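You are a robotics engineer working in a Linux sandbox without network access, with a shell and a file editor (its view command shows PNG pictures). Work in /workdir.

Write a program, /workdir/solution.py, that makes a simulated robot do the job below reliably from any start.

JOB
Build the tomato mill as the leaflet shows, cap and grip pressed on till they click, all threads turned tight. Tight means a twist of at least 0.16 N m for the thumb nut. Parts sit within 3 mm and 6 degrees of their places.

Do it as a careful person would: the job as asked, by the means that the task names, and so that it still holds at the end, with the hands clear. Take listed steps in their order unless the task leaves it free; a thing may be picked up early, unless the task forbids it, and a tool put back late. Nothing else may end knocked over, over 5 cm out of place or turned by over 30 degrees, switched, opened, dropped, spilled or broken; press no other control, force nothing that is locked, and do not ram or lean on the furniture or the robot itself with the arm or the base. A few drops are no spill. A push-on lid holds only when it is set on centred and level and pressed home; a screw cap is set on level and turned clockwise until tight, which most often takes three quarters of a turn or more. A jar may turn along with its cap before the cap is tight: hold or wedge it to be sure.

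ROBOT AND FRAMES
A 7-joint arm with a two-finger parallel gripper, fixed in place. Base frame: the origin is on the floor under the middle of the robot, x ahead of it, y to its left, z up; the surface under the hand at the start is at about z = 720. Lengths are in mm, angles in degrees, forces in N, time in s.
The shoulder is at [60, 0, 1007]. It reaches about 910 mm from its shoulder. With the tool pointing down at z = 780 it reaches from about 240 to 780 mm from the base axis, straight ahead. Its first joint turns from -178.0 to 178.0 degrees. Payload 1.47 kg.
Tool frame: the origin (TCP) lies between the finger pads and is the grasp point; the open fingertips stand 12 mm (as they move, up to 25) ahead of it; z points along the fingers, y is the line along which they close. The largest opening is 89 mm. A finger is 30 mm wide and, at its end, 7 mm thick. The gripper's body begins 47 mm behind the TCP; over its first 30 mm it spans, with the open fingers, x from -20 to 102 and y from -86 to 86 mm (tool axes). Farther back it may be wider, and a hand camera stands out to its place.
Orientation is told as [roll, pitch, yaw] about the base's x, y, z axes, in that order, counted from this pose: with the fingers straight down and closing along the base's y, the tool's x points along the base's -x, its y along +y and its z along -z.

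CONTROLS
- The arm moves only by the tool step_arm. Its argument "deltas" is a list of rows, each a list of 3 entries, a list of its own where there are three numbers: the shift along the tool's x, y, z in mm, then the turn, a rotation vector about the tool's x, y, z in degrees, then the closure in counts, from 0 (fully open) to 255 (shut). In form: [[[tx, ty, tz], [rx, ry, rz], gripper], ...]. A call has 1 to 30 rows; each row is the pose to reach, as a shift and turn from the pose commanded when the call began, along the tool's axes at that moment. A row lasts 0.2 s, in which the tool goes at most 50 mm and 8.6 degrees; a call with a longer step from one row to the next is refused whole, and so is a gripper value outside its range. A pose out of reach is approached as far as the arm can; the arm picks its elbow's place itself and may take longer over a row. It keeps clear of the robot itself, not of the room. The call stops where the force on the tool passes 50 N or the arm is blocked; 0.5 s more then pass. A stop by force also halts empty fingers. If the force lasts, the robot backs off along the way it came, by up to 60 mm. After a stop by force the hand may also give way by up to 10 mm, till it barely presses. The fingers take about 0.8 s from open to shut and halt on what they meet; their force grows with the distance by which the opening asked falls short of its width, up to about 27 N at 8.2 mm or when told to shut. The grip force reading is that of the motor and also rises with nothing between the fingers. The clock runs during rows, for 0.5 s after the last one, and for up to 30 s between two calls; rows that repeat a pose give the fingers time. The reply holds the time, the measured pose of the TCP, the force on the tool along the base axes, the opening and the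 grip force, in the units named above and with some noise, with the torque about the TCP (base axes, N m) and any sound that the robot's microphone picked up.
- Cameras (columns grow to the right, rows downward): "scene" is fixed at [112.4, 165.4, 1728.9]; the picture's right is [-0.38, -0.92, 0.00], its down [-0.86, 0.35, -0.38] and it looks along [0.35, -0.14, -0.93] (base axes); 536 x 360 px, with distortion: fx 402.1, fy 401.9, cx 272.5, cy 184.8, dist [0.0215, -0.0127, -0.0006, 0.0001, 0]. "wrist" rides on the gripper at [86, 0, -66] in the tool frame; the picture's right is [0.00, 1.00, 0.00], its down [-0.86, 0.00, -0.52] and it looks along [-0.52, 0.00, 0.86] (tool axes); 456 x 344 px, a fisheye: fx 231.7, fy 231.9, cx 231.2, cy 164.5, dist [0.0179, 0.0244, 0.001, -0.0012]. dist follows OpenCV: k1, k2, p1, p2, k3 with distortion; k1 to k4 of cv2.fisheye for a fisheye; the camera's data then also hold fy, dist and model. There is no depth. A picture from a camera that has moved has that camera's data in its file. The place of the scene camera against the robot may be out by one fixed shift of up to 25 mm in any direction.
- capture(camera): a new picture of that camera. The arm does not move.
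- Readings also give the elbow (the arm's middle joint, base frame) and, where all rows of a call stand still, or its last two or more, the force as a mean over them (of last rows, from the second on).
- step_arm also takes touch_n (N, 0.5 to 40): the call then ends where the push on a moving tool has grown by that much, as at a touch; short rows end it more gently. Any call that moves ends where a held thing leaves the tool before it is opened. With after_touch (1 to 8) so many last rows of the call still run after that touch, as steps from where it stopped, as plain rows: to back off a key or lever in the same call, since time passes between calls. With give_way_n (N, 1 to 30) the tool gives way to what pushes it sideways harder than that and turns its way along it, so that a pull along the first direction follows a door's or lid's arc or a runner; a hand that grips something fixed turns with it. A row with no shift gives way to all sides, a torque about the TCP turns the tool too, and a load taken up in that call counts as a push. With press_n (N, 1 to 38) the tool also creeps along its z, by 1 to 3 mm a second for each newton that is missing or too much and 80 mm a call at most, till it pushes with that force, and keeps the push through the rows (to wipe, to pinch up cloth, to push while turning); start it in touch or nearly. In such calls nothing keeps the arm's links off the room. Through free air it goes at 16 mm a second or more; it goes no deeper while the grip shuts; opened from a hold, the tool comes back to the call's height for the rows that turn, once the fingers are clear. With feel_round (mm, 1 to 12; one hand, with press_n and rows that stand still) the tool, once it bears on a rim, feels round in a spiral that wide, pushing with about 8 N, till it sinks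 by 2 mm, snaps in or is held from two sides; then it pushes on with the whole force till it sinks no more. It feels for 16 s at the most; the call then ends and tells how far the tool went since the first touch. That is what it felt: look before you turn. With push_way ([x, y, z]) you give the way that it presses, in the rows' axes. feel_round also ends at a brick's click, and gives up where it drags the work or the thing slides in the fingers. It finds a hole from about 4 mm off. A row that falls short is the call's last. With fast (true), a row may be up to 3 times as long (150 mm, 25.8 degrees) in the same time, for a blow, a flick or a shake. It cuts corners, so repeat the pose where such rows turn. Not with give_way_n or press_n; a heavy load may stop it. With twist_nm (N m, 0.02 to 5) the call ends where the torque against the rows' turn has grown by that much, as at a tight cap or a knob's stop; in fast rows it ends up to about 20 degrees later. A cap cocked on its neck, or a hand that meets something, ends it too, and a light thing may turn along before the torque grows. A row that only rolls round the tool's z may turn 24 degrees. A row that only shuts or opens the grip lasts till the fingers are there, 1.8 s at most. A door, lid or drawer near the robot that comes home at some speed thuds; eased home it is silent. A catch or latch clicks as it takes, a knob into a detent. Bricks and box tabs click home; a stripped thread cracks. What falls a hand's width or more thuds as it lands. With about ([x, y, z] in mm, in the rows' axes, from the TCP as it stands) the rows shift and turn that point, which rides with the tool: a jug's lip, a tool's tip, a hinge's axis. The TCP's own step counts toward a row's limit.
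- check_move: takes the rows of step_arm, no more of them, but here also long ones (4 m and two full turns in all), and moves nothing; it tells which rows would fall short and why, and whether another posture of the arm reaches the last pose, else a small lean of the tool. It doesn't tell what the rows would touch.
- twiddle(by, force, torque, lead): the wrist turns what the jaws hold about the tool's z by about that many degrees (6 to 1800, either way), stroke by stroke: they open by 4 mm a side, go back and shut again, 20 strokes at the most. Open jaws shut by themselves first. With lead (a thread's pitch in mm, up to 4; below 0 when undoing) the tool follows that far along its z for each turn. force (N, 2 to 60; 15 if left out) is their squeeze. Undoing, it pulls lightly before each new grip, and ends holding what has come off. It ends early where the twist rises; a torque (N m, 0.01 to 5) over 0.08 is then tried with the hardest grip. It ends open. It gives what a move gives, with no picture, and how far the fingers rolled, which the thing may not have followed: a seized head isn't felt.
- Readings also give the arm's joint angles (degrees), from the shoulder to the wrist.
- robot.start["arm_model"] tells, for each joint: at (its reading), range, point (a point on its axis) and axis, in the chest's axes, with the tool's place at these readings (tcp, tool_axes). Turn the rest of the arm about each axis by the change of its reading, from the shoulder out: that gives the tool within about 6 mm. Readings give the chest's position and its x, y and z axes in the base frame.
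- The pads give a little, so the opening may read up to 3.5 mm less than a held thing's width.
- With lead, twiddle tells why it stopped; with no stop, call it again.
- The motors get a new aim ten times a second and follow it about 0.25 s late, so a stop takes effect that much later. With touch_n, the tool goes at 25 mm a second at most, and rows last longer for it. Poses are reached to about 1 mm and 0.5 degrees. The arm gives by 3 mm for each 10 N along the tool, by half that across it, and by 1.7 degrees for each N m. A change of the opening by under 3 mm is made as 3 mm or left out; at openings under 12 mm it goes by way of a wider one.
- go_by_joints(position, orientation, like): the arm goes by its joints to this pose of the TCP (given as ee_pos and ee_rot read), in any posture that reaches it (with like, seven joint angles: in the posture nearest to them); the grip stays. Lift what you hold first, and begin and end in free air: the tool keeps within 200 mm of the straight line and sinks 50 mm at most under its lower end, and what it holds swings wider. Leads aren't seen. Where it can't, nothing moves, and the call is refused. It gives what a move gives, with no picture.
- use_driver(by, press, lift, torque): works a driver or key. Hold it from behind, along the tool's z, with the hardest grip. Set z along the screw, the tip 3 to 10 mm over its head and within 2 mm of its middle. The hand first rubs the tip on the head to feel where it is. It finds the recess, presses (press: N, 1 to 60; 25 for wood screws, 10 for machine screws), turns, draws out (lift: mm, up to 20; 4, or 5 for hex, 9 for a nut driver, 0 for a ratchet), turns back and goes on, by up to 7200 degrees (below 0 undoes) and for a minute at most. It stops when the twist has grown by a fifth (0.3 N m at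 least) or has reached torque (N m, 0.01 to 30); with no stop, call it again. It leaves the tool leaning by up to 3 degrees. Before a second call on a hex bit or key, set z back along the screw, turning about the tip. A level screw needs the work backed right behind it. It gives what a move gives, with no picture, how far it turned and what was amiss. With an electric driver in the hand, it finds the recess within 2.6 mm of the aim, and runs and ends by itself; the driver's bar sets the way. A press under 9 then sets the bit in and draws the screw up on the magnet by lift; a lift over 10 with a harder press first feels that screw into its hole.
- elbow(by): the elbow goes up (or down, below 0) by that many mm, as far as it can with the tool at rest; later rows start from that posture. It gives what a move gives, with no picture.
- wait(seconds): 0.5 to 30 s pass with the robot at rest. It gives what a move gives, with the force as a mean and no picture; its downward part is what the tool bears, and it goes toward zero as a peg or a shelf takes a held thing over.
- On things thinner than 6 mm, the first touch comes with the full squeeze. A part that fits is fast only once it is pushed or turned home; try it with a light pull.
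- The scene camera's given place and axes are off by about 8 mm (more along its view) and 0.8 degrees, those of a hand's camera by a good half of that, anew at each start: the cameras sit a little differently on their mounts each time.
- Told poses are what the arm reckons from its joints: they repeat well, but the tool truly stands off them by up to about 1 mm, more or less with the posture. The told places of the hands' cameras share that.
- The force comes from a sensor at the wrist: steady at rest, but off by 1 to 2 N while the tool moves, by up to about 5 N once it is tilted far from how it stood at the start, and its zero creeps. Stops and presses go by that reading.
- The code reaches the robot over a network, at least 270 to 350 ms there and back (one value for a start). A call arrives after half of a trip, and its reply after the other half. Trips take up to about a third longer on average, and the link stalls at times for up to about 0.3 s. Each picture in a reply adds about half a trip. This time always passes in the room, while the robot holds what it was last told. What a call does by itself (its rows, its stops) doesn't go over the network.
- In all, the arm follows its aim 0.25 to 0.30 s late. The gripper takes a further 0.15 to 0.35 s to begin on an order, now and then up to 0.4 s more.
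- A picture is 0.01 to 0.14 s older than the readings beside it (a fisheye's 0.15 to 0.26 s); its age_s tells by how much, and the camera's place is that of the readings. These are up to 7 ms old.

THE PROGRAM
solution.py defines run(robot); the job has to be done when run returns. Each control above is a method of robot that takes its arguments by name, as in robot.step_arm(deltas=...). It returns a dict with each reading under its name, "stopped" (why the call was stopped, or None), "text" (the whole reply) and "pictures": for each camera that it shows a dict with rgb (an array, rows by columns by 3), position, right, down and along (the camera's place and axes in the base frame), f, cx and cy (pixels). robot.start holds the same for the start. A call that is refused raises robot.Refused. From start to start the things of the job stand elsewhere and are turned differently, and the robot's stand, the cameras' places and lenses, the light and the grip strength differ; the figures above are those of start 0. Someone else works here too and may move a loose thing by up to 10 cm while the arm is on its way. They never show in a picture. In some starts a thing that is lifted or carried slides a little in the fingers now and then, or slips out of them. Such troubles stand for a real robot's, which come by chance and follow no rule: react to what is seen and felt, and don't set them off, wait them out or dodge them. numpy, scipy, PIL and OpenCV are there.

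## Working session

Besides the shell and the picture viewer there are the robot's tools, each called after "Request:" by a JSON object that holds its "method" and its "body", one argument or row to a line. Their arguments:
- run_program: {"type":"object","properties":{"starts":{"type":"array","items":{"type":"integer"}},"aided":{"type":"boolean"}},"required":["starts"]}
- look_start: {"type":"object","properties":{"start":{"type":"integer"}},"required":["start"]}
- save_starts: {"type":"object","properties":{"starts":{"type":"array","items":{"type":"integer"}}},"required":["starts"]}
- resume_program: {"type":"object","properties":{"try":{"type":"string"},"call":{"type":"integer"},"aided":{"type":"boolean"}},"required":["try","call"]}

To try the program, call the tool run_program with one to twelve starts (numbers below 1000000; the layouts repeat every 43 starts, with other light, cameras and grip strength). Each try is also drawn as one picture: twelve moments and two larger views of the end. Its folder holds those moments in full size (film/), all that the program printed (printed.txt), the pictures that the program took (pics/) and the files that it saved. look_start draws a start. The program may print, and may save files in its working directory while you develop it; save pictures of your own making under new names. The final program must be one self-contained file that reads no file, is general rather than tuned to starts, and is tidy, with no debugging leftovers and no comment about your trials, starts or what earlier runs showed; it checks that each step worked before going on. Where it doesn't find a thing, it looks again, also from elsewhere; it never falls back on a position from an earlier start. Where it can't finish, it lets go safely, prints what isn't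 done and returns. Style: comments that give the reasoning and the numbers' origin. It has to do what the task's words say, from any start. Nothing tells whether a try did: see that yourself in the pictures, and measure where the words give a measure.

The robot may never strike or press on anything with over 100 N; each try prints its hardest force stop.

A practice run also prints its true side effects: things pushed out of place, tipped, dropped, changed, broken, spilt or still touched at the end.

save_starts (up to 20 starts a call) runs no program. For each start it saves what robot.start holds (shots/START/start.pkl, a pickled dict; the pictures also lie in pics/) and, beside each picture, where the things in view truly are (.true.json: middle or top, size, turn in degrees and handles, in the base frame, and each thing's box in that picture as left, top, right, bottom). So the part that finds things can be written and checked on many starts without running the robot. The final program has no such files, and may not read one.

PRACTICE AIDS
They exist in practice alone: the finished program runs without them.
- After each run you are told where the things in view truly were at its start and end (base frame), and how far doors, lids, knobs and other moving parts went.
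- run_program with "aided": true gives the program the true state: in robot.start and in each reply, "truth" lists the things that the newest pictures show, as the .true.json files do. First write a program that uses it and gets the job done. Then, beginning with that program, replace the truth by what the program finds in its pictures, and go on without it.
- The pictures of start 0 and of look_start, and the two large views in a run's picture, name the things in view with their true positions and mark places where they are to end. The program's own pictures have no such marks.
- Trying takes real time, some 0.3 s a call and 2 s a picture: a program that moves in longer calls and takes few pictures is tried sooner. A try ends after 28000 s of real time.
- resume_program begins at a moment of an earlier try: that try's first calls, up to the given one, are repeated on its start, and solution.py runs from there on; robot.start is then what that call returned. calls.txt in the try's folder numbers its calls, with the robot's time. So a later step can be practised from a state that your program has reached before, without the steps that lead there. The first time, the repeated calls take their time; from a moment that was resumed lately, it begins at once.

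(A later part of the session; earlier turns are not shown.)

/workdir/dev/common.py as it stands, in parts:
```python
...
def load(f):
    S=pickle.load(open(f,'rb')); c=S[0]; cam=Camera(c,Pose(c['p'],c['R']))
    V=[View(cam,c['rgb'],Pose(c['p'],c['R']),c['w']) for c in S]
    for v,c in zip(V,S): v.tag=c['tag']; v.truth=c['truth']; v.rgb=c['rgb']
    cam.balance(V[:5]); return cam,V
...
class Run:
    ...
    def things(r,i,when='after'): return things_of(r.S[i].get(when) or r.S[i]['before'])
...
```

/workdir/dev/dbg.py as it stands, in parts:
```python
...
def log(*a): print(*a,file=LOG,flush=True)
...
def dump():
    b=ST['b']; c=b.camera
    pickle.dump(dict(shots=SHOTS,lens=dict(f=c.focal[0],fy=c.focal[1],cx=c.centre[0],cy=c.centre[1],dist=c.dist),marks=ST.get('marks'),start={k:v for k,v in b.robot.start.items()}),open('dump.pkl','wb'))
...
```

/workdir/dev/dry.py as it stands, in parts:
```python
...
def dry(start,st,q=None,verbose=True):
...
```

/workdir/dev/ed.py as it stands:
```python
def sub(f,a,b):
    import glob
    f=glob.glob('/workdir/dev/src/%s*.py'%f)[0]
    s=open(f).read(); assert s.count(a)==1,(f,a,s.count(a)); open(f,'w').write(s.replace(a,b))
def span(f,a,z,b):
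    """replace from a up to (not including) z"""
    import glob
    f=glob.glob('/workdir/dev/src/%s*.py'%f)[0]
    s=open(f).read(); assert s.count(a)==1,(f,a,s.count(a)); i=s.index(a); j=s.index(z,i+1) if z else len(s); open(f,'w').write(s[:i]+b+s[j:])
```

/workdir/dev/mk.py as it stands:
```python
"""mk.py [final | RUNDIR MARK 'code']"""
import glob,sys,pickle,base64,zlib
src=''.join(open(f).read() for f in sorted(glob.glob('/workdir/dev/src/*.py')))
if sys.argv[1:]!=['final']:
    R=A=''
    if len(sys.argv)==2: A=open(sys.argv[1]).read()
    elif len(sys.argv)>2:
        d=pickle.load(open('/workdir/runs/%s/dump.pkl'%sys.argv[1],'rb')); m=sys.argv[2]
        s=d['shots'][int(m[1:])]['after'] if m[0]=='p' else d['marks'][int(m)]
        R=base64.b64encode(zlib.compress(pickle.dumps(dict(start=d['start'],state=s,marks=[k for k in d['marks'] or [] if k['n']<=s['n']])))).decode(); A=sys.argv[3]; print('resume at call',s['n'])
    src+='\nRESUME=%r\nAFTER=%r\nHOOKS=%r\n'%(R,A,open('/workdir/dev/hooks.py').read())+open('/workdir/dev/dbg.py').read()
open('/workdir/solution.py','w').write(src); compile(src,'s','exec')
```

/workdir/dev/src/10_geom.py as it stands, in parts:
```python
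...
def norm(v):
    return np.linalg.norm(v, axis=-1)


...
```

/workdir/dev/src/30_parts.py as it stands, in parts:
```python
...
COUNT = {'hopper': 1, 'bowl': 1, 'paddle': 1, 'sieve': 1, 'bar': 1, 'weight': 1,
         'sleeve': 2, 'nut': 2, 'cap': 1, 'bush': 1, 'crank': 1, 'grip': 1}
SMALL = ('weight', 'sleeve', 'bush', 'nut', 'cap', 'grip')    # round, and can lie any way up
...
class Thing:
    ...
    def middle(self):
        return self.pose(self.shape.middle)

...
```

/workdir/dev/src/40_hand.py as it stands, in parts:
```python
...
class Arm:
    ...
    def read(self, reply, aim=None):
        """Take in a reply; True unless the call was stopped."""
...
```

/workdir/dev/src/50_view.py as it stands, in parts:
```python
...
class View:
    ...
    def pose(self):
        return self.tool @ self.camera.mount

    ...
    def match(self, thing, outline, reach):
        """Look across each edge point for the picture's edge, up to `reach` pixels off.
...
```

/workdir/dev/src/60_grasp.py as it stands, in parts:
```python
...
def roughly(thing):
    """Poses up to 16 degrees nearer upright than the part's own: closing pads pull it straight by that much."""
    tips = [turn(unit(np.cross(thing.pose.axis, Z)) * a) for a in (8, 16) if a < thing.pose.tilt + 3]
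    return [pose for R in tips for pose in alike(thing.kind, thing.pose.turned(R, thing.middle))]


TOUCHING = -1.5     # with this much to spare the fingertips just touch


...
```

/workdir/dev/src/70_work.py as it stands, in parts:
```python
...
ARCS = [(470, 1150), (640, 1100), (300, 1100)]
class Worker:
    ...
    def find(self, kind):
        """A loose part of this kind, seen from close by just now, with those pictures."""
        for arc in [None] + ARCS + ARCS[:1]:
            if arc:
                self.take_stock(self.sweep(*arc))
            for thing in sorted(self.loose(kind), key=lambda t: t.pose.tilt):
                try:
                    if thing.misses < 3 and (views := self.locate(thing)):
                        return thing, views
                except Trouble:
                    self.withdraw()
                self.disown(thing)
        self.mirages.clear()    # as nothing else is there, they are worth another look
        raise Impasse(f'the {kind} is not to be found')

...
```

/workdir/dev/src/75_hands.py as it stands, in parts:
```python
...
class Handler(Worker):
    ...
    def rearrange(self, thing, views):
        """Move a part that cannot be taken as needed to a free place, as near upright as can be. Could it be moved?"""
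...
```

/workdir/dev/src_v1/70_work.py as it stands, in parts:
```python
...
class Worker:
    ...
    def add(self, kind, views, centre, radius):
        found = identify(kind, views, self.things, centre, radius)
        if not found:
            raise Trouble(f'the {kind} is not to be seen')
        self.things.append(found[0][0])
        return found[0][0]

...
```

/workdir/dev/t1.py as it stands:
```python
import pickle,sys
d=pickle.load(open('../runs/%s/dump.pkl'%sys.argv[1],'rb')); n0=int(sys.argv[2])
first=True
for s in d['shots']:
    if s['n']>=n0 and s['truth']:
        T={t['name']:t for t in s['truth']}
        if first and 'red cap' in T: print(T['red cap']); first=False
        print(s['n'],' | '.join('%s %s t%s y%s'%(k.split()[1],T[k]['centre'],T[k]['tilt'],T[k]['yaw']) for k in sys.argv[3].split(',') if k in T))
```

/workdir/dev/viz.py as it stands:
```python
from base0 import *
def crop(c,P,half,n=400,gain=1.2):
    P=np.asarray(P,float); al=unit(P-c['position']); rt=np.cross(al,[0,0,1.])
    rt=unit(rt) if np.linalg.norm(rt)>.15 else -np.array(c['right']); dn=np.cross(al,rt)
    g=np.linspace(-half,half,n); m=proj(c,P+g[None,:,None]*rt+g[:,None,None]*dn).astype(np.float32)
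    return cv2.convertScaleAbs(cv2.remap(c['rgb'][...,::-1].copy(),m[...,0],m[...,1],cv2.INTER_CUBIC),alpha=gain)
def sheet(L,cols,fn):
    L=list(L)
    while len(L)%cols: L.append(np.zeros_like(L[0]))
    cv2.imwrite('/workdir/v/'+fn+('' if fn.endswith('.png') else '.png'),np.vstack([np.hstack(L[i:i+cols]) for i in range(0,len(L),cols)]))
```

```bash
cd /workdir/runs; grep "locate sieve" 031_start24/log.txt | cut -c1-150; cd ../dev; grep -n "^def \|^class \|    def " common.py; python - <<'E'
from common import *
r=Run('031_start17')
for k in (76,79,82):
    print(k,[(t['name'],t['centre']) for t in r.S[k]['truth'] if norm(np.array(t['centre'][:2])-[440,-302])<130])
print([(t.kind,t.middle.round()) for t in r.things(79,'after') if norm(t.middle[:2]-[440,-302])<130])
im=np.hstack([r.S[k]['rgb'] for k in (76,79,82)]); cv2.imwrite('/workdir/v/a.png',im[...,::-1])
E
awk '$1=="#280"{f=1} f{print} $1=="#305"{exit}' ../runs/031_start17/log.txt | grep "step\|go_b" | cut -c1-150
```

```text
locate sieve [95.9 748.3 742.1] tilt 0.0 yaw 121.1 err [-0.1 -0.7 1.1] true tilt 0 yaw 47 sc [0.69 0.68] (1.7s)
locate sieve [85.7 695.8 741.6] tilt 0.0 yaw 1.1 err [-0.3 -0.2 0.6] true tilt 0 yaw 48 sc [0.72 0.80] (6.4s)
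6:def from_truth(t):
9:def num(s): return int(s.split('start')[1].split('/')[0])
10:def load(f):
15:def overlay(v,things,P,half,n=300,gain=1.1,others=()):
23:def label(im,s):
26:def cached(n):
29:def whole(v,things,s=2,pad=False):
34:def measure(items):
61:def things_of(s): return [Thing(k,Pose(p,R)) for k,p,R in s['things']]
62:class Run:
63:    def __init__(r,name):
66:    def view(r,i):
68:    def things(r,i,when='after'): return things_of(r.S[i].get(when) or r.S[i]['before'])
69:    def held(r,i): return r.S[i]['before']['held']
76 [('mill crank', [390.0, -325.0, 747.0]), ('thumb nut', [440.0, -302.0, 737.0]), ('thumb nut', [414.0, -327.0, 744.0]), ('red cap', [462.0, -214.0, 738.0]), ('mill parts board', [455.0, -340.0, 733.0])]
79 [('mill crank', [390.0, -325.0, 747.0]), ('thumb nut', [440.0, -302.0, 737.0]), ('thumb nut', [416.0, -328.0, 744.0]), ('red cap', [462.0, -214.0, 738.0]), ('mill parts board', [455.0, -340.0, 733.0])]
82 [('mill crank', [390.0, -325.0, 747.0]), ('thumb nut', [440.0, -302.0, 737.0]), ('thumb nut', [416.0, -328.0, 744.0]), ('red cap', [462.0, -214.0, 738.0]), ('mill parts board', [455.0, -340.0, 733.0])]
[('board', array([ 455., -341.,  724.])), ('nut', array([ 440., -302.,  739.])), ('cap', array([ 462., -214.,  739.])), ('crank', array([ 390., -324.,  748.])), ('peg', array([ 460., -420.,  739.]))]
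  #280 687s step1  p [440.3 -302.5 808.6] F [0.0 0.3 0.3] T [-0.06 0.00 -0.01] w 42.9 q [-41 17 2 124 -1 39 -59]  
  #281 689s go_b  p [440.3 -302.4 808.5] F [0.0 0.2 0.3] T [-0.03 0.01 -0.01] w 42.9 q [-36 17 -2 124 1 39 6]  
  #283 691s step1  p [440.6 -302.3 789.2] F [0.0 -0.1 0.5] T [0.01 0.00 -0.01] w 42.9 q [-39 19 1 125 -0 36 7]  
  #284 693s step12 {'touch_n': 5} p [441.6 -302.5 779.1] F [0.4 0.9 2.0] T [-0.01 0.01 -0.02] w 42.9 q [-39 20 0 125 -0 34 7] STOP stopped in row 8: t
  #286 697s go_b  p [440.6 -301.9 808.4] F [0.2 0.1 0.5] T [-0.01 0.03 0.00] w 42.9 q [-38 17 -0 124 0 39 60]  
  #288 701s go_b  p [439.8 -302.5 808.5] F [0.0 0.1 0.6] T [-0.02 0.01 -0.01] w 42.9 q [-39 17 0 124 0 39 -60]  
  #290 712s step1  p [439.9 -302.4 808.6] F [0.0 0.3 0.6] T [-0.05 0.00 -0.01] w 42.9 q [-39 17 0 124 -0 39 -60]  
  #291 713s go_b  p [440.6 -302.2 808.6] F [0.0 0.3 0.4] T [-0.05 0.00 -0.01] w 42.9 q [-38 17 -1 124 0 39 -26]  
  #293 715s step1  p [440.9 -302.1 788.4] F [-0.5 0.3 0.3] T [-0.04 -0.07 -0.01] w 42.9 q [-38 19 -1 125 1 36 -26]  
  #294 717s step12 {'touch_n': 5} p [441.2 -302.3 780.2] F [0.2 0.1 1.5] T [0.01 -0.01 -0.01] w 42.9 q [-37 20 -1 125 1 35 -26] STOP stopped in row 6:
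  #296 720s go_b  p [440.4 -302.5 808.3] F [-0.3 0.0 0.7] T [0.00 -0.04 -0.01] w 42.9 q [-39 17 0 125 -0 39 -60]  
  #298 724s go_b  p [440.5 -302.7 808.2] F [-0.2 0.3 0.3] T [-0.04 -0.03 -0.01] w 42.9 q [-38 17 0 124 -0 39 60]  
  #300 735s step1  p [440.7 -302.6 808.2] F [-0.3 0.3 0.4] T [-0.04 -0.04 -0.01] w 42.9 q [-38 17 0 124 -0 39 60]  
  #301 738s go_b  p [439.5 -302.7 808.1] F [0.0 0.5 0.8] T [-0.07 0.01 -0.01] w 42.9 q [-41 16 2 125 -1 39 -62]  
  #303 740s step1  p [439.6 -302.6 789.1] F [-0.1 0.1 0.6] T [-0.02 -0.01 -0.01] w 42.9 q [-40 19 2 125 -1 36 -62]  
  #304 743s step12 {'touch_n': 5} p [440.0 -302.4 758.1] F [-0.2 0.1 0.6] T [-0.02 -0.03 -0.01] w 42.9 q [-38 23 -1 125 1 32 -63]  
  #305 745s step1  p [440.2 -302.7 758.6] F [-0.1 -0.1 0.6] T [-0.03 -0.03 0.00] w 27.4 q [-38 23 -1 125 1 32 -63]  
```

View /workdir/v/a.png

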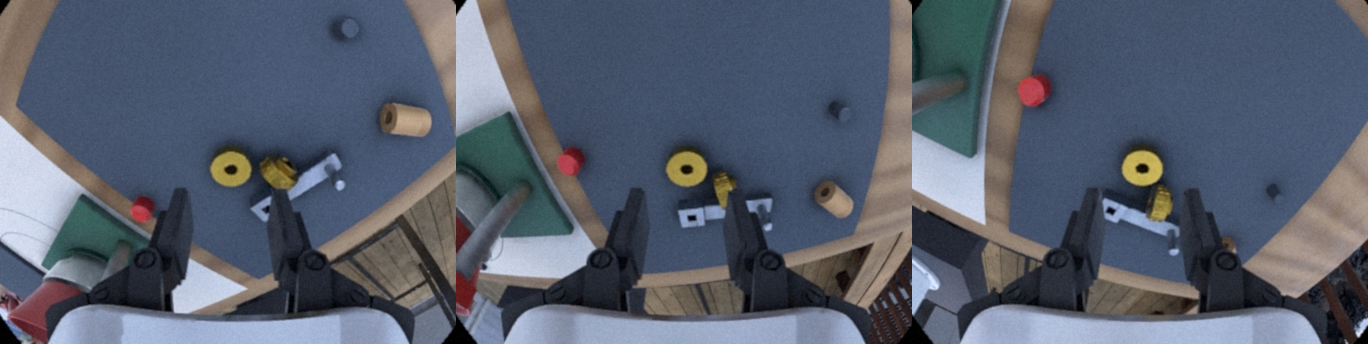

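```bash
cd /workdir/dev; cat > t9.py <<'E'
import glob,re,os,numpy as np
n=0
for d in sorted(glob.glob('../runs/02[1-9]*')+glob.glob('../runs/03[13]*')):
    if not os.path.exists(d+'/log.txt'): continue
    L=open(d+'/log.txt').read().split('\n'); n+=1; st=None; kind=None
    for i,l in enumerate(L):
        m=re.match(r'see_mill .* stand \[(.*?)\]',l) or re.match(r'   stand \[(.*?)\]',l)
        if m: st=np.array(m.group(1).split(),float)
        m=re.match(r'locate (\w+)',l)
        if m: kind=m.group(1)
        if 'held thing left' in l and l.startswith('  #') and st is not None:
            p=np.array(re.search(r' p \[(.*?)\]',l).group(1).split(),float)
            nxt=[x for x in L[i:i+80] if x.startswith(('locate '+kind,'inspect'))][:1]
            print(os.path.basename(d),l.split()[0],l.split()[2],kind,'dist %.0f z %.0f'%(np.hypot(*(p-st)[:2]),p[2]),'thud' if 'thud' in l else '',re.sub(r'err \[.*?\]|yaw \S+','',nxt[0])[:70] if nxt else '', 'BUILT' if 'FINISHED' in ''.join(L[-8:]) else 'not')
print(n)
E
python t9.py
```

```text
024_start13 #362 step1 crank dist 180 z 761  locate crank [562.3 267.4 741.2] tilt 53.3   true tilt 0  sc [0.33 0.3 BUILT
024_start27 #235 step5 bar dist 298 z 796  locate bar [404.6 55.0 750.7] tilt 24.7   true tilt 11  sc [0.32 0.34] not
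024_start33 #138 step5 weight dist 291 z 806  locate weight [503.6 230.3 739.5] tilt 0.0   true tilt 0  sc [0.80 0.7 BUILT
024_start33 #251 go_b bar dist 103 z 930 thud inspect False off [-5.0 -5.5 -6.3] sc 0.01 bar [252.8 388.4 872.9] til BUILT
024_start33 #286 step2 bar dist 156 z 962 thud locate bar [386.2 269.3 737.0] tilt 0.0   true tilt 179  sc [0.83 0.73 BUILT
024_start33 #310 step5 bar dist 180 z 804  locate bar [386.2 267.9 737.4] tilt 0.0   true tilt 179  sc [0.84 0.70 BUILT
024_start33 #388 step5 nut dist 337 z 804  locate nut [644.8 246.3 739.0] tilt 0.0   true tilt 0  sc [0.60 0.67]  BUILT
027_start11 #55 step5 hopper dist 272 z 834  locate hopper [96.1 503.7 762.8] tilt 0.0   true tilt 0  sc [0.83 0.83 BUILT
027_start11 #324 step5 nut dist 212 z 804  locate nut [550.8 328.2 738.2] tilt 0.0   true tilt 0  sc [0.65 0.62]  BUILT
027_start12 #55 go_b bowl dist 57 z 974 thud inspect True off [-0.3 -0.7 0.1] sc 0.49 bowl [378.5 378.5 757.9] tilt BUILT
027_start12 #429 step5 crank dist 269 z 803  locate crank [483.7 110.1 747.8] tilt 0.0   true tilt 0  sc [0.66 0.57 BUILT
027_start9 #390 go_b bar dist 217 z 1014 thud inspect False off [-2.5 2.0 -28.8] sc 0.06 bar [204.0 438.8 849.3] til BUILT
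028_start15 #292 step5 nut dist 407 z 798  locate nut [451.2 -200.4 733.0] tilt 44.1   true tilt 44  sc [0.46 0.4 BUILT
028_start16 #56 go_b hopper dist 25 z 959  inspect False off [-7.5 -7.8 2.5] sc 0.00 hopper [363.6 367.8 822.7] t not
028_start17 #400 step5 grip dist 384 z 976 thud inspect False off [-17.5 1.3 36.3] sc 0.02 grip [452.6 9.2 938.8] tilt not
028_start18 #188 go_b sleeve dist 231 z 846  inspect False off [-11.3 2.7 6.8] sc 0.00 sleeve [302.3 518.0 857.5] t BUILT
028_start19 #195 step5 sleeve dist 241 z 805  locate sleeve [599.0 -111.9 740.7] tilt 0.0   true tilt 0  sc [0.70 0. BUILT
028_start19 #219 go_b sleeve dist 241 z 804  inspect False off [11.9 3.7 0.5] sc 0.00 sleeve [493.3 192.3 862.0] ti BUILT
028_start27 #115 step4 paddle dist 393 z 1000 thud inspect False off [-3.3 -6.4 -28.0] sc 0.31 paddle [463.5 56.1 829.0]  not
028_start3 #99 step5 sieve dist 409 z 806  locate sieve [733.9 409.3 735.3] tilt 14.5   true tilt 9  sc [0.58 0.6 BUILT
029_start16 #81 step5 sieve dist 373 z 800  locate sieve [213.1 715.2 741.0] tilt 0.0   true tilt 0  sc [0.67 0.50 BUILT
029_start27 #308 go_b nut dist 425 z 804  locate nut [548.2 -405.4 728.8] tilt 178.3   true tilt 180  sc [0.49 0 not
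031_start17 #274 go_b nut dist 293 z 903  locate nut [440.3 -302.4 738.6] tilt 0.0   true tilt 0  sc [0.60 0.58] BUILT
031_start20 #397 step1 grip dist 315 z 773  locate grip [596.0 263.6 741.3] tilt 90.3   true tilt 90  sc [0.64 0.6 BUILT
031_start21 #34 go_b bowl dist 53 z 836  inspect True off [0.4 -1.2 0.3] sc 0.49 bowl [477.4 -48.8 758.1] tilt  BUILT
031_start29 #56 step5 hopper dist 257 z 834  locate hopper [321.3 266.9 762.9] tilt 0.0   true tilt 0  sc [0.86 0.8 BUILT
033_start234 #110 step3 paddle dist 390 z 960  locate paddle [505.0 -325.9 787.7] tilt 35.6   true tilt 36  sc [0.78  BUILT
033_start245 #309 go_b nut dist 267 z 790  locate nut [477.6 430.5 737.8] tilt 0.0   true tilt 0  sc [0.61 0.61]  BUILT
033_start252 #414 step1 grip dist 201 z 773  locate grip [528.7 213.1 741.1] tilt 89.0   true tilt 90  sc [0.60 0.7 BUILT
033_start256 #329 go_b nut dist 93 z 960 thud locate nut [728.3 162.5 738.1] tilt 0.0   true tilt 0  sc [0.66 0.67]  BUILT
033_start256 #507 go_b grip dist 306 z 810  locate grip [342.1 81.1 731.4] tilt 89.9   true tilt 90  sc [0.65 0.66 BUILT
70
```

```bash
cd /workdir/dev; python t1.py 028_start17 398 'wooden grip' | grep grip | head -5; grep "grip" ../runs/028_start17/log.txt | sed -n 3,12p | cut -c1-150
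cat > x.py <<'EOF'
from ed import *
sub('60','''    """Poses up to 16 degrees nearer upright than the part's own: closing pads pull it straight by that much."""
''','''    """Poses up to 16 degrees nearer upright than the part's own: closing pads pull it straight by that much.

    Not so a round part that lies on its side: they would meet it above its middle and ride up.
    """
    if thing.kind in SMALL and abs(thing.pose.tilt - 90) < 10:
        return []
''')
sub('70','''        for arc in [None] + ARCS + ARCS[:1]:
''','''        known = sum(t.kind == kind for t in self.things) == COUNT[kind]     # else one may lie in the other's way
        for arc in [None] * known + ARCS + ARCS[:1]:
''')
EOF
python x.py; python mk.py
cat > t10.py <<'E'
from dry import *
import re,glob
for d in sorted(glob.glob('../runs/02[789]*')+glob.glob('../runs/03[13]*'))[int(sys.argv[1])::2]:
    name=os.path.basename(d); pic=None; r=None; seen=set()
    L=open(d+'/log.txt').read().split('\n')
    for i,l in enumerate(L):
        m=re.search(r'picture (\d+)',l)
        if m: pic=int(m.group(1))
        m=re.match(r'locate (\w+) \[(.*?)\] tilt (\S+) .*err \[(.*?)\] true tilt (\d+).* sc',l)
        if not m or m.group(1) not in SMALL or abs(float(m.group(3))-90)>10 or abs(int(m.group(5))-90)>10: continue
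        nones=0
        while L[i+1+nones].startswith('plan NONE'): nones+=1
        if nones<2: continue
        kind=m.group(1); p=np.array(m.group(2).split(),float)
        if (kind,tuple((p/30).round())) in seen: continue
        seen.add((kind,tuple((p/30).round())))
        r=r or Run(name); b=dry(r.d['start'],r.S[pic]['after'],verbose=False); th=min([t for t in b.things if t.kind==kind],key=lambda t:norm(t.middle-p))
        out=[]
        b.take=lambda t,v,pl:out.append('lean %d cost %.1f open %.0f tilt %.0f z %.0f'%(pl.hold.lean,pl.hold.cost,pl.opening,pl.goal.tilt,pl.goal.p[2])); b.set_down=lambda g:None
        t=time.time(); ok=b.rearrange(th,[]); print(name,pic,kind,'old nones',nones,'->',ok,out,'%.0fs'%(time.time()-t),flush=True)
E
export OMP_NUM_THREADS=1; (timeout 550 python t10.py 0 > o1.txt 2>&1 & timeout 550 python t10.py 1 > o2.txt 2>&1; wait); cat o1.txt o2.txt
```

```text
405 grip [45.0, -251.0, 19.0] t0 y179.0
407 grip [45.0, -251.0, 19.0] t0 y179.0
409 grip [45.0, -251.0, 19.0] t0 y179.0
411 grip [45.0, -251.0, 19.0] t0 y179.0
413 grip [45.0, -251.0, 19.0] t0 y179.0
inspect False off [-17.5 1.3 36.3] sc 0.02 grip [452.6 9.2 938.8] tilt 95.6 yaw 8.4 err [407.6 260.2 919.8] true tilt 0 yaw 179 (6.2s)
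   grip [257.6 367.1 743.0] tilt 43.3 yaw 99.0 err [212.6 618.1 724.0] true tilt 0 yaw 179 (14.9s)
locate grip [257.6 367.1 743.0] tilt 43.3 yaw 99.0 err [212.6 618.1 724.0] true tilt 0 yaw 179 NOT THERE (9.3s)
   grip [261.2 469.7 740.8] tilt 43.3 yaw -77.3 err [216.2 720.7 721.8] true tilt 0 yaw 179 (15.9s)
locate grip [261.2 469.7 740.8] tilt 43.3 yaw -77.3 err [216.2 720.7 721.8] true tilt 0 yaw 179 NOT THERE (9.0s)
   grip [259.4 -162.5 745.0] tilt 28.5 yaw 174.6 err [214.4 88.5 726.0] true tilt 0 yaw 179 (23.1s)
locate grip [267.5 -120.9 729.4] tilt 91.5 yaw -91.4 err [222.5 130.1 710.4] true tilt 0 yaw 179 NOT THERE (18.7s)
   grip [257.0 335.0 743.1] tilt 41.7 yaw -85.8 err [212.0 586.0 724.1] true tilt 0 yaw 179 (13.4s)
locate grip [272.0 357.6 743.2] tilt 51.4 yaw 56.2 err [227.0 608.6 724.2] true tilt 0 yaw 179 NOT THERE (21.3s)
TROUBLE the grip is not to be found
027_start10 51 sleeve old nones 2 -> True ['lean -45 cost 5.7 open 35 tilt 25 z 734'] 4s
027_start12 56 sleeve old nones 2 -> True ['lean 60 cost 6.7 open 35 tilt 0 z 734'] 2s
027_start39 79 nut old nones 2 -> True ['lean -30 cost 3.8 open 36 tilt 25 z 734'] 2s
028_start0 51 sleeve old nones 3 -> True ['lean 60 cost 6.7 open 35 tilt 0 z 734'] 2s
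029_start16 59 sleeve old nones 17 -> True ['lean -90 cost 7.9 open 35 tilt 90 z 740'] 10s
031_start17 93 nut old nones 2 -> True ['lean 75 cost 7.7 open 43 tilt 25 z 734'] 2s
031_start24 111 grip old nones 2 -> True ['lean 75 cost 5.8 open 37 tilt 15 z 733'] 5s
031_start4 46 sleeve old nones 5 -> True ['lean -60 cost 5.6 open 35 tilt 25 z 734'] 4s
031_start4 57 sleeve old nones 5 -> True ['lean -45 cost 5.0 open 35 tilt 25 z 734'] 3s
033_start234 115 grip old nones 2 -> True ['lean -90 cost 7.5 open 37 tilt 90 z 741'] 3s
033_start252 103 grip old nones 6 -> True ['lean -90 cost 6.7 open 37 tilt 90 z 741'] 12s
033_start252 107 grip old nones 2 -> True ['lean 75 cost 7.2 open 37 tilt 15 z 737'] 12s
033_start254 79 nut old nones 5 -> True ['lean 90 cost 9.1 open 36 tilt 25 z 734'] 3s
033_start256 51 sleeve old nones 2 -> True ['lean -45 cost 5.0 open 35 tilt 25 z 734'] 3s
033_start256 119 grip old nones 6 -> True ['lean -90 cost 6.8 open 37 tilt 90 z 741'] 11s
027_start5 98 cap old nones 6 -> True ['lean 90 cost 7.4 open 34 tilt 25 z 738'] 3s
027_start5 103 cap old nones 2 -> True ['lean 75 cost 7.5 open 34 tilt 25 z 734'] 2s
027_start7 117 grip old nones 2 -> True ['lean 75 cost 7.4 open 30 tilt 15 z 733'] 8s
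027_start9 173 cap old nones 6 -> True ['lean -45 cost 5.5 open 34 tilt 25 z 738'] 2s
028_start19 124 grip old nones 2 -> True ['lean -90 cost 7.5 open 37 tilt 90 z 741'] 3s
028_start39 79 nut old nones 5 -> True ['lean 90 cost 9.1 open 36 tilt 25 z 734'] 3s
031_start20 102 grip old nones 2 -> True ['lean 75 cost 6.5 open 37 tilt 15 z 733'] 4s
033_start257 51 sleeve old nones 3 -> True ['lean 60 cost 6.7 open 35 tilt 0 z 734'] 2s
```

```bash
cd /workdir/dev; cat > t11.py <<'E'
import pickle,glob,os,numpy as np,collections,re
S=collections.defaultdict(list)
for d in sorted(glob.glob('../runs/02[789]*')+glob.glob('../runs/03[13]*')):
    L=open(d+'/log.txt').read()
    if 'FINISHED' not in L: continue
    D=pickle.load(open(d+'/dump.pkl','rb')); last={}
    for s in D['shots']:
        T={t['name']:t for t in s['truth'] or []}
        if 'mill stand' not in T: continue
        st=T['mill stand']; c=np.array(st['centre'][:2]); u=(c-[60,0])/np.hypot(*(c-[60,0]))
        for k,t in T.items():
            if k in('catch bowl','red hopper','sieve disc','mill paddle','press weight','bridge bar','flanged bush','red cap'):
                o=np.array(t['centre'][:2])-c; last[k]=(np.hypot(*o),o@u,o@[-u[1],u[0]],t['tilt'],(t['yaw']-st['yaw']+90)%180-90,os.path.basename(d))
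    for k,v in last.items(): S[k].append(v)
for k,v in S.items():
    a=np.array([x[:5] for x in v],float); w=sorted(v,key=lambda x:-x[0])[:4]
    print(k,len(v),'mean r %.1f t %.1f sd %.1f %.1f'%(a[:,1].mean(),a[:,2].mean(),a[:,1].std(),a[:,2].std()),'max tilt',a[:,3].max(),'yaw',np.abs(a[:,4]).max(),[(round(x[0],1),x[5]) for x in w])
E
python t11.py; grep -h "inspect True.* bowl" ../runs/03[13]*/log.txt | cut -c1-120
```

```text
catch bowl 41 mean r -0.1 t -0.2 sd 1.0 0.9 max tilt 0.0 yaw 88.0 [(np.float64(2.2), '028_start15'), (np.float64(2.2), '031_start27'), (np.float64(2.2), '033_start255'), (np.float64(2.0), '027_start9')]
red hopper 41 mean r 0.1 t -0.1 sd 0.6 0.5 max tilt 0.0 yaw 1.0 [(np.float64(1.4), '033_start246'), (np.float64(1.4), '033_start252'), (np.float64(1.0), '027_start10'), (np.float64(1.0), '027_start11')]
sieve disc 41 mean r 0.8 t -0.2 sd 1.0 0.7 max tilt 0.0 yaw 87.0 [(np.float64(2.8), '033_start252'), (np.float64(2.2), '027_start11'), (np.float64(2.2), '029_start16'), (np.float64(2.2), '031_start17')]
mill paddle 41 mean r 0.6 t -0.1 sd 0.8 0.8 max tilt 0.0 yaw 3.0 [(np.float64(2.2), '027_start36'), (np.float64(2.2), '033_start249'), (np.float64(2.2), '033_start252'), (np.float64(2.0), '028_start39')]
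press weight 41 mean r 0.6 t -0.2 sd 1.0 0.8 max tilt 0.0 yaw 89.0 [(np.float64(2.8), '033_start252'), (np.float64(2.2), '027_start36'), (np.float64(2.2), '027_start7'), (np.float64(2.2), '031_start21')]
bridge bar 41 mean r 0.3 t -0.2 sd 0.5 0.5 max tilt 0.0 yaw 1.0 [(np.float64(1.4), '028_start6'), (np.float64(1.4), '029_start16'), (np.float64(1.4), '033_start249'), (np.float64(1.4), '033_start255')]
flanged bush 41 mean r 0.4 t -0.2 sd 0.8 0.6 max tilt 0.0 yaw 90.0 [(np.float64(2.2), '033_start252'), (np.float64(2.0), '027_start7'), (np.float64(1.4), '027_start11'), (np.float64(1.4), '027_start12')]
red cap 41 mean r 0.6 t -0.1 sd 0.9 0.9 max tilt 0.0 yaw 88.0 [(np.float64(2.2), '027_start36'), (np.float64(2.2), '033_start249'), (np.float64(2.2), '033_start252'), (np.float64(2.0), '027_start10')]
inspect True off [-0.1 -0.3 0.2] sc 0.49 bowl [448.1 -53.8 758.0] tilt 0.0 yaw -120.9 err [1.1 0.2 1.0] true tilt 0 yaw 
inspect True off [-0.2 -0.3 0.2] sc 0.47 bowl [329.8 393.7 758.1] tilt 0.0 yaw -72.8 err [0.8 0.7 1.1] true tilt 0 yaw 5
inspect True off [0.4 -1.2 0.3] sc 0.49 bowl [477.4 -48.8 758.1] tilt 0.0 yaw -179.0 err [1.4 0.2 1.1] true tilt 0 yaw 5
inspect True off [-0.1 -0.6 0.4] sc 0.48 bowl [484.6 -0.6 758.2] tilt 0.0 yaw -120.1 err [0.6 0.4 1.2] true tilt 0 yaw 1
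inspect True off [0.9 1.7 -0.2] sc 0.50 bowl [338.2 451.8 757.6] tilt 0.0 yaw -72.4 err [0.2 0.8 0.6] true tilt 0 yaw 13
inspect True off [0.4 1.2 -0.3] sc 0.50 bowl [383.4 447.8 757.5] tilt 0.0 yaw -79.4 err [0.4 0.8 0.5] true tilt 0 yaw -1
inspect True off [1.8 0.8 -0.1] sc 0.50 bowl [544.2 342.2 757.6] tilt 0.0 yaw 152.7 err [1.2 0.2 0.6] true tilt 0 yaw -1
inspect True off [2.3 -0.3 0.2] sc 0.47 bowl [465.4 56.8 758.0] tilt 0.0 yaw -121.2 err [0.4 -0.2 1.0] true tilt 0 yaw -
inspect True off [0.3 1.2 0.1] sc 0.52 bowl [399.1 484.1 757.9] tilt 0.0 yaw -160.6 err [0.1 1.1 0.9] true tilt 0 yaw -7
inspect True off [0.4 0.8 1.5] sc 0.50 bowl [452.8 17.6 759.3] tilt 0.0 yaw 151.6 err [1.8 -0.4 2.3] true tilt 0 yaw -16
inspect True off [-0.4 0.2 -0.1] sc 0.48 bowl [437.6 49.2 757.6] tilt 0.0 yaw -125.0 err [0.6 0.2 0.6] true tilt 0 yaw -
inspect True off [-0.7 0.2 0.6] sc 0.50 bowl [268.3 413.6 758.3] tilt 0.0 yaw -78.6 err [0.3 0.6 1.3] true tilt 0 yaw -1
inspect True off [-0.2 -0.7 0.0] sc 0.50 bowl [484.8 98.9 757.7] tilt 0.0 yaw -120.0 err [0.8 -0.1 0.7] true tilt 0 yaw 
inspect True off [-0.1 0.7 0.6] sc 0.48 bowl [204.7 445.1 758.4] tilt 0.0 yaw -139.0 err [0.7 1.1 1.4] true tilt 0 yaw -
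inspect True off [-0.2 1.1 0.5] sc 0.50 bowl [339.9 351.5 758.3] tilt 0.0 yaw -161.7 err [-0.1 0.5 1.3] true tilt 0 yaw 
inspect True off [-0.1 0.5 0.6] sc 0.48 bowl [458.8 3.8 758.4] tilt 0.0 yaw -120.7 err [0.8 -0.2 1.4] true tilt 0 yaw -3
inspect True off [1.5 -0.2 0.4] sc 0.48 bowl [379.7 321.0 758.1] tilt 0.0 yaw -164.2 err [0.7 1.0 1.1] true tilt 0 yaw -
inspect True off [1.9 -0.6 0.7] sc 0.51 bowl [417.1 -70.7 758.5] tilt 0.0 yaw 141.0 err [1.1 0.3 1.5] true tilt 0 yaw 53
inspect True off [-0.6 -0.4 0.6] sc 0.47 bowl [369.8 340.8 758.4] tilt 0.0 yaw -137.4 err [0.8 0.8 1.4] true tilt 0 yaw 
inspect True off [1.0 0.2 -0.1] sc 0.53 bowl [478.0 -43.7 757.7] tilt 0.0 yaw -122.1 err [1.0 0.3 0.7] true tilt 0 yaw -
inspect True off [-0.4 1.9 0.7] sc 0.48 bowl [404.1 405.8 758.5] tilt 0.0 yaw -81.0 err [0.1 0.8 1.5] true tilt 0 yaw -5
inspect True off [1.8 -0.4 -0.2] sc 0.48 bowl [395.4 322.4 757.6] tilt 0.0 yaw -177.1 err [0.4 0.4 0.6] true tilt 0 yaw 
inspect True off [1.0 1.4 0.2] sc 0.46 bowl [372.0 369.3 758.0] tilt 0.0 yaw -74.3 err [1.0 0.3 1.0] true tilt 0 yaw -16
inspect True off [-0.2 -0.4 0.8] sc 0.47 bowl [485.1 -0.6 758.5] tilt 0.0 yaw -120.0 err [1.1 0.4 1.5] true tilt 0 yaw -
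```

```bash
cd /workdir/dev; python mk.py
```

```text
(no output)
```

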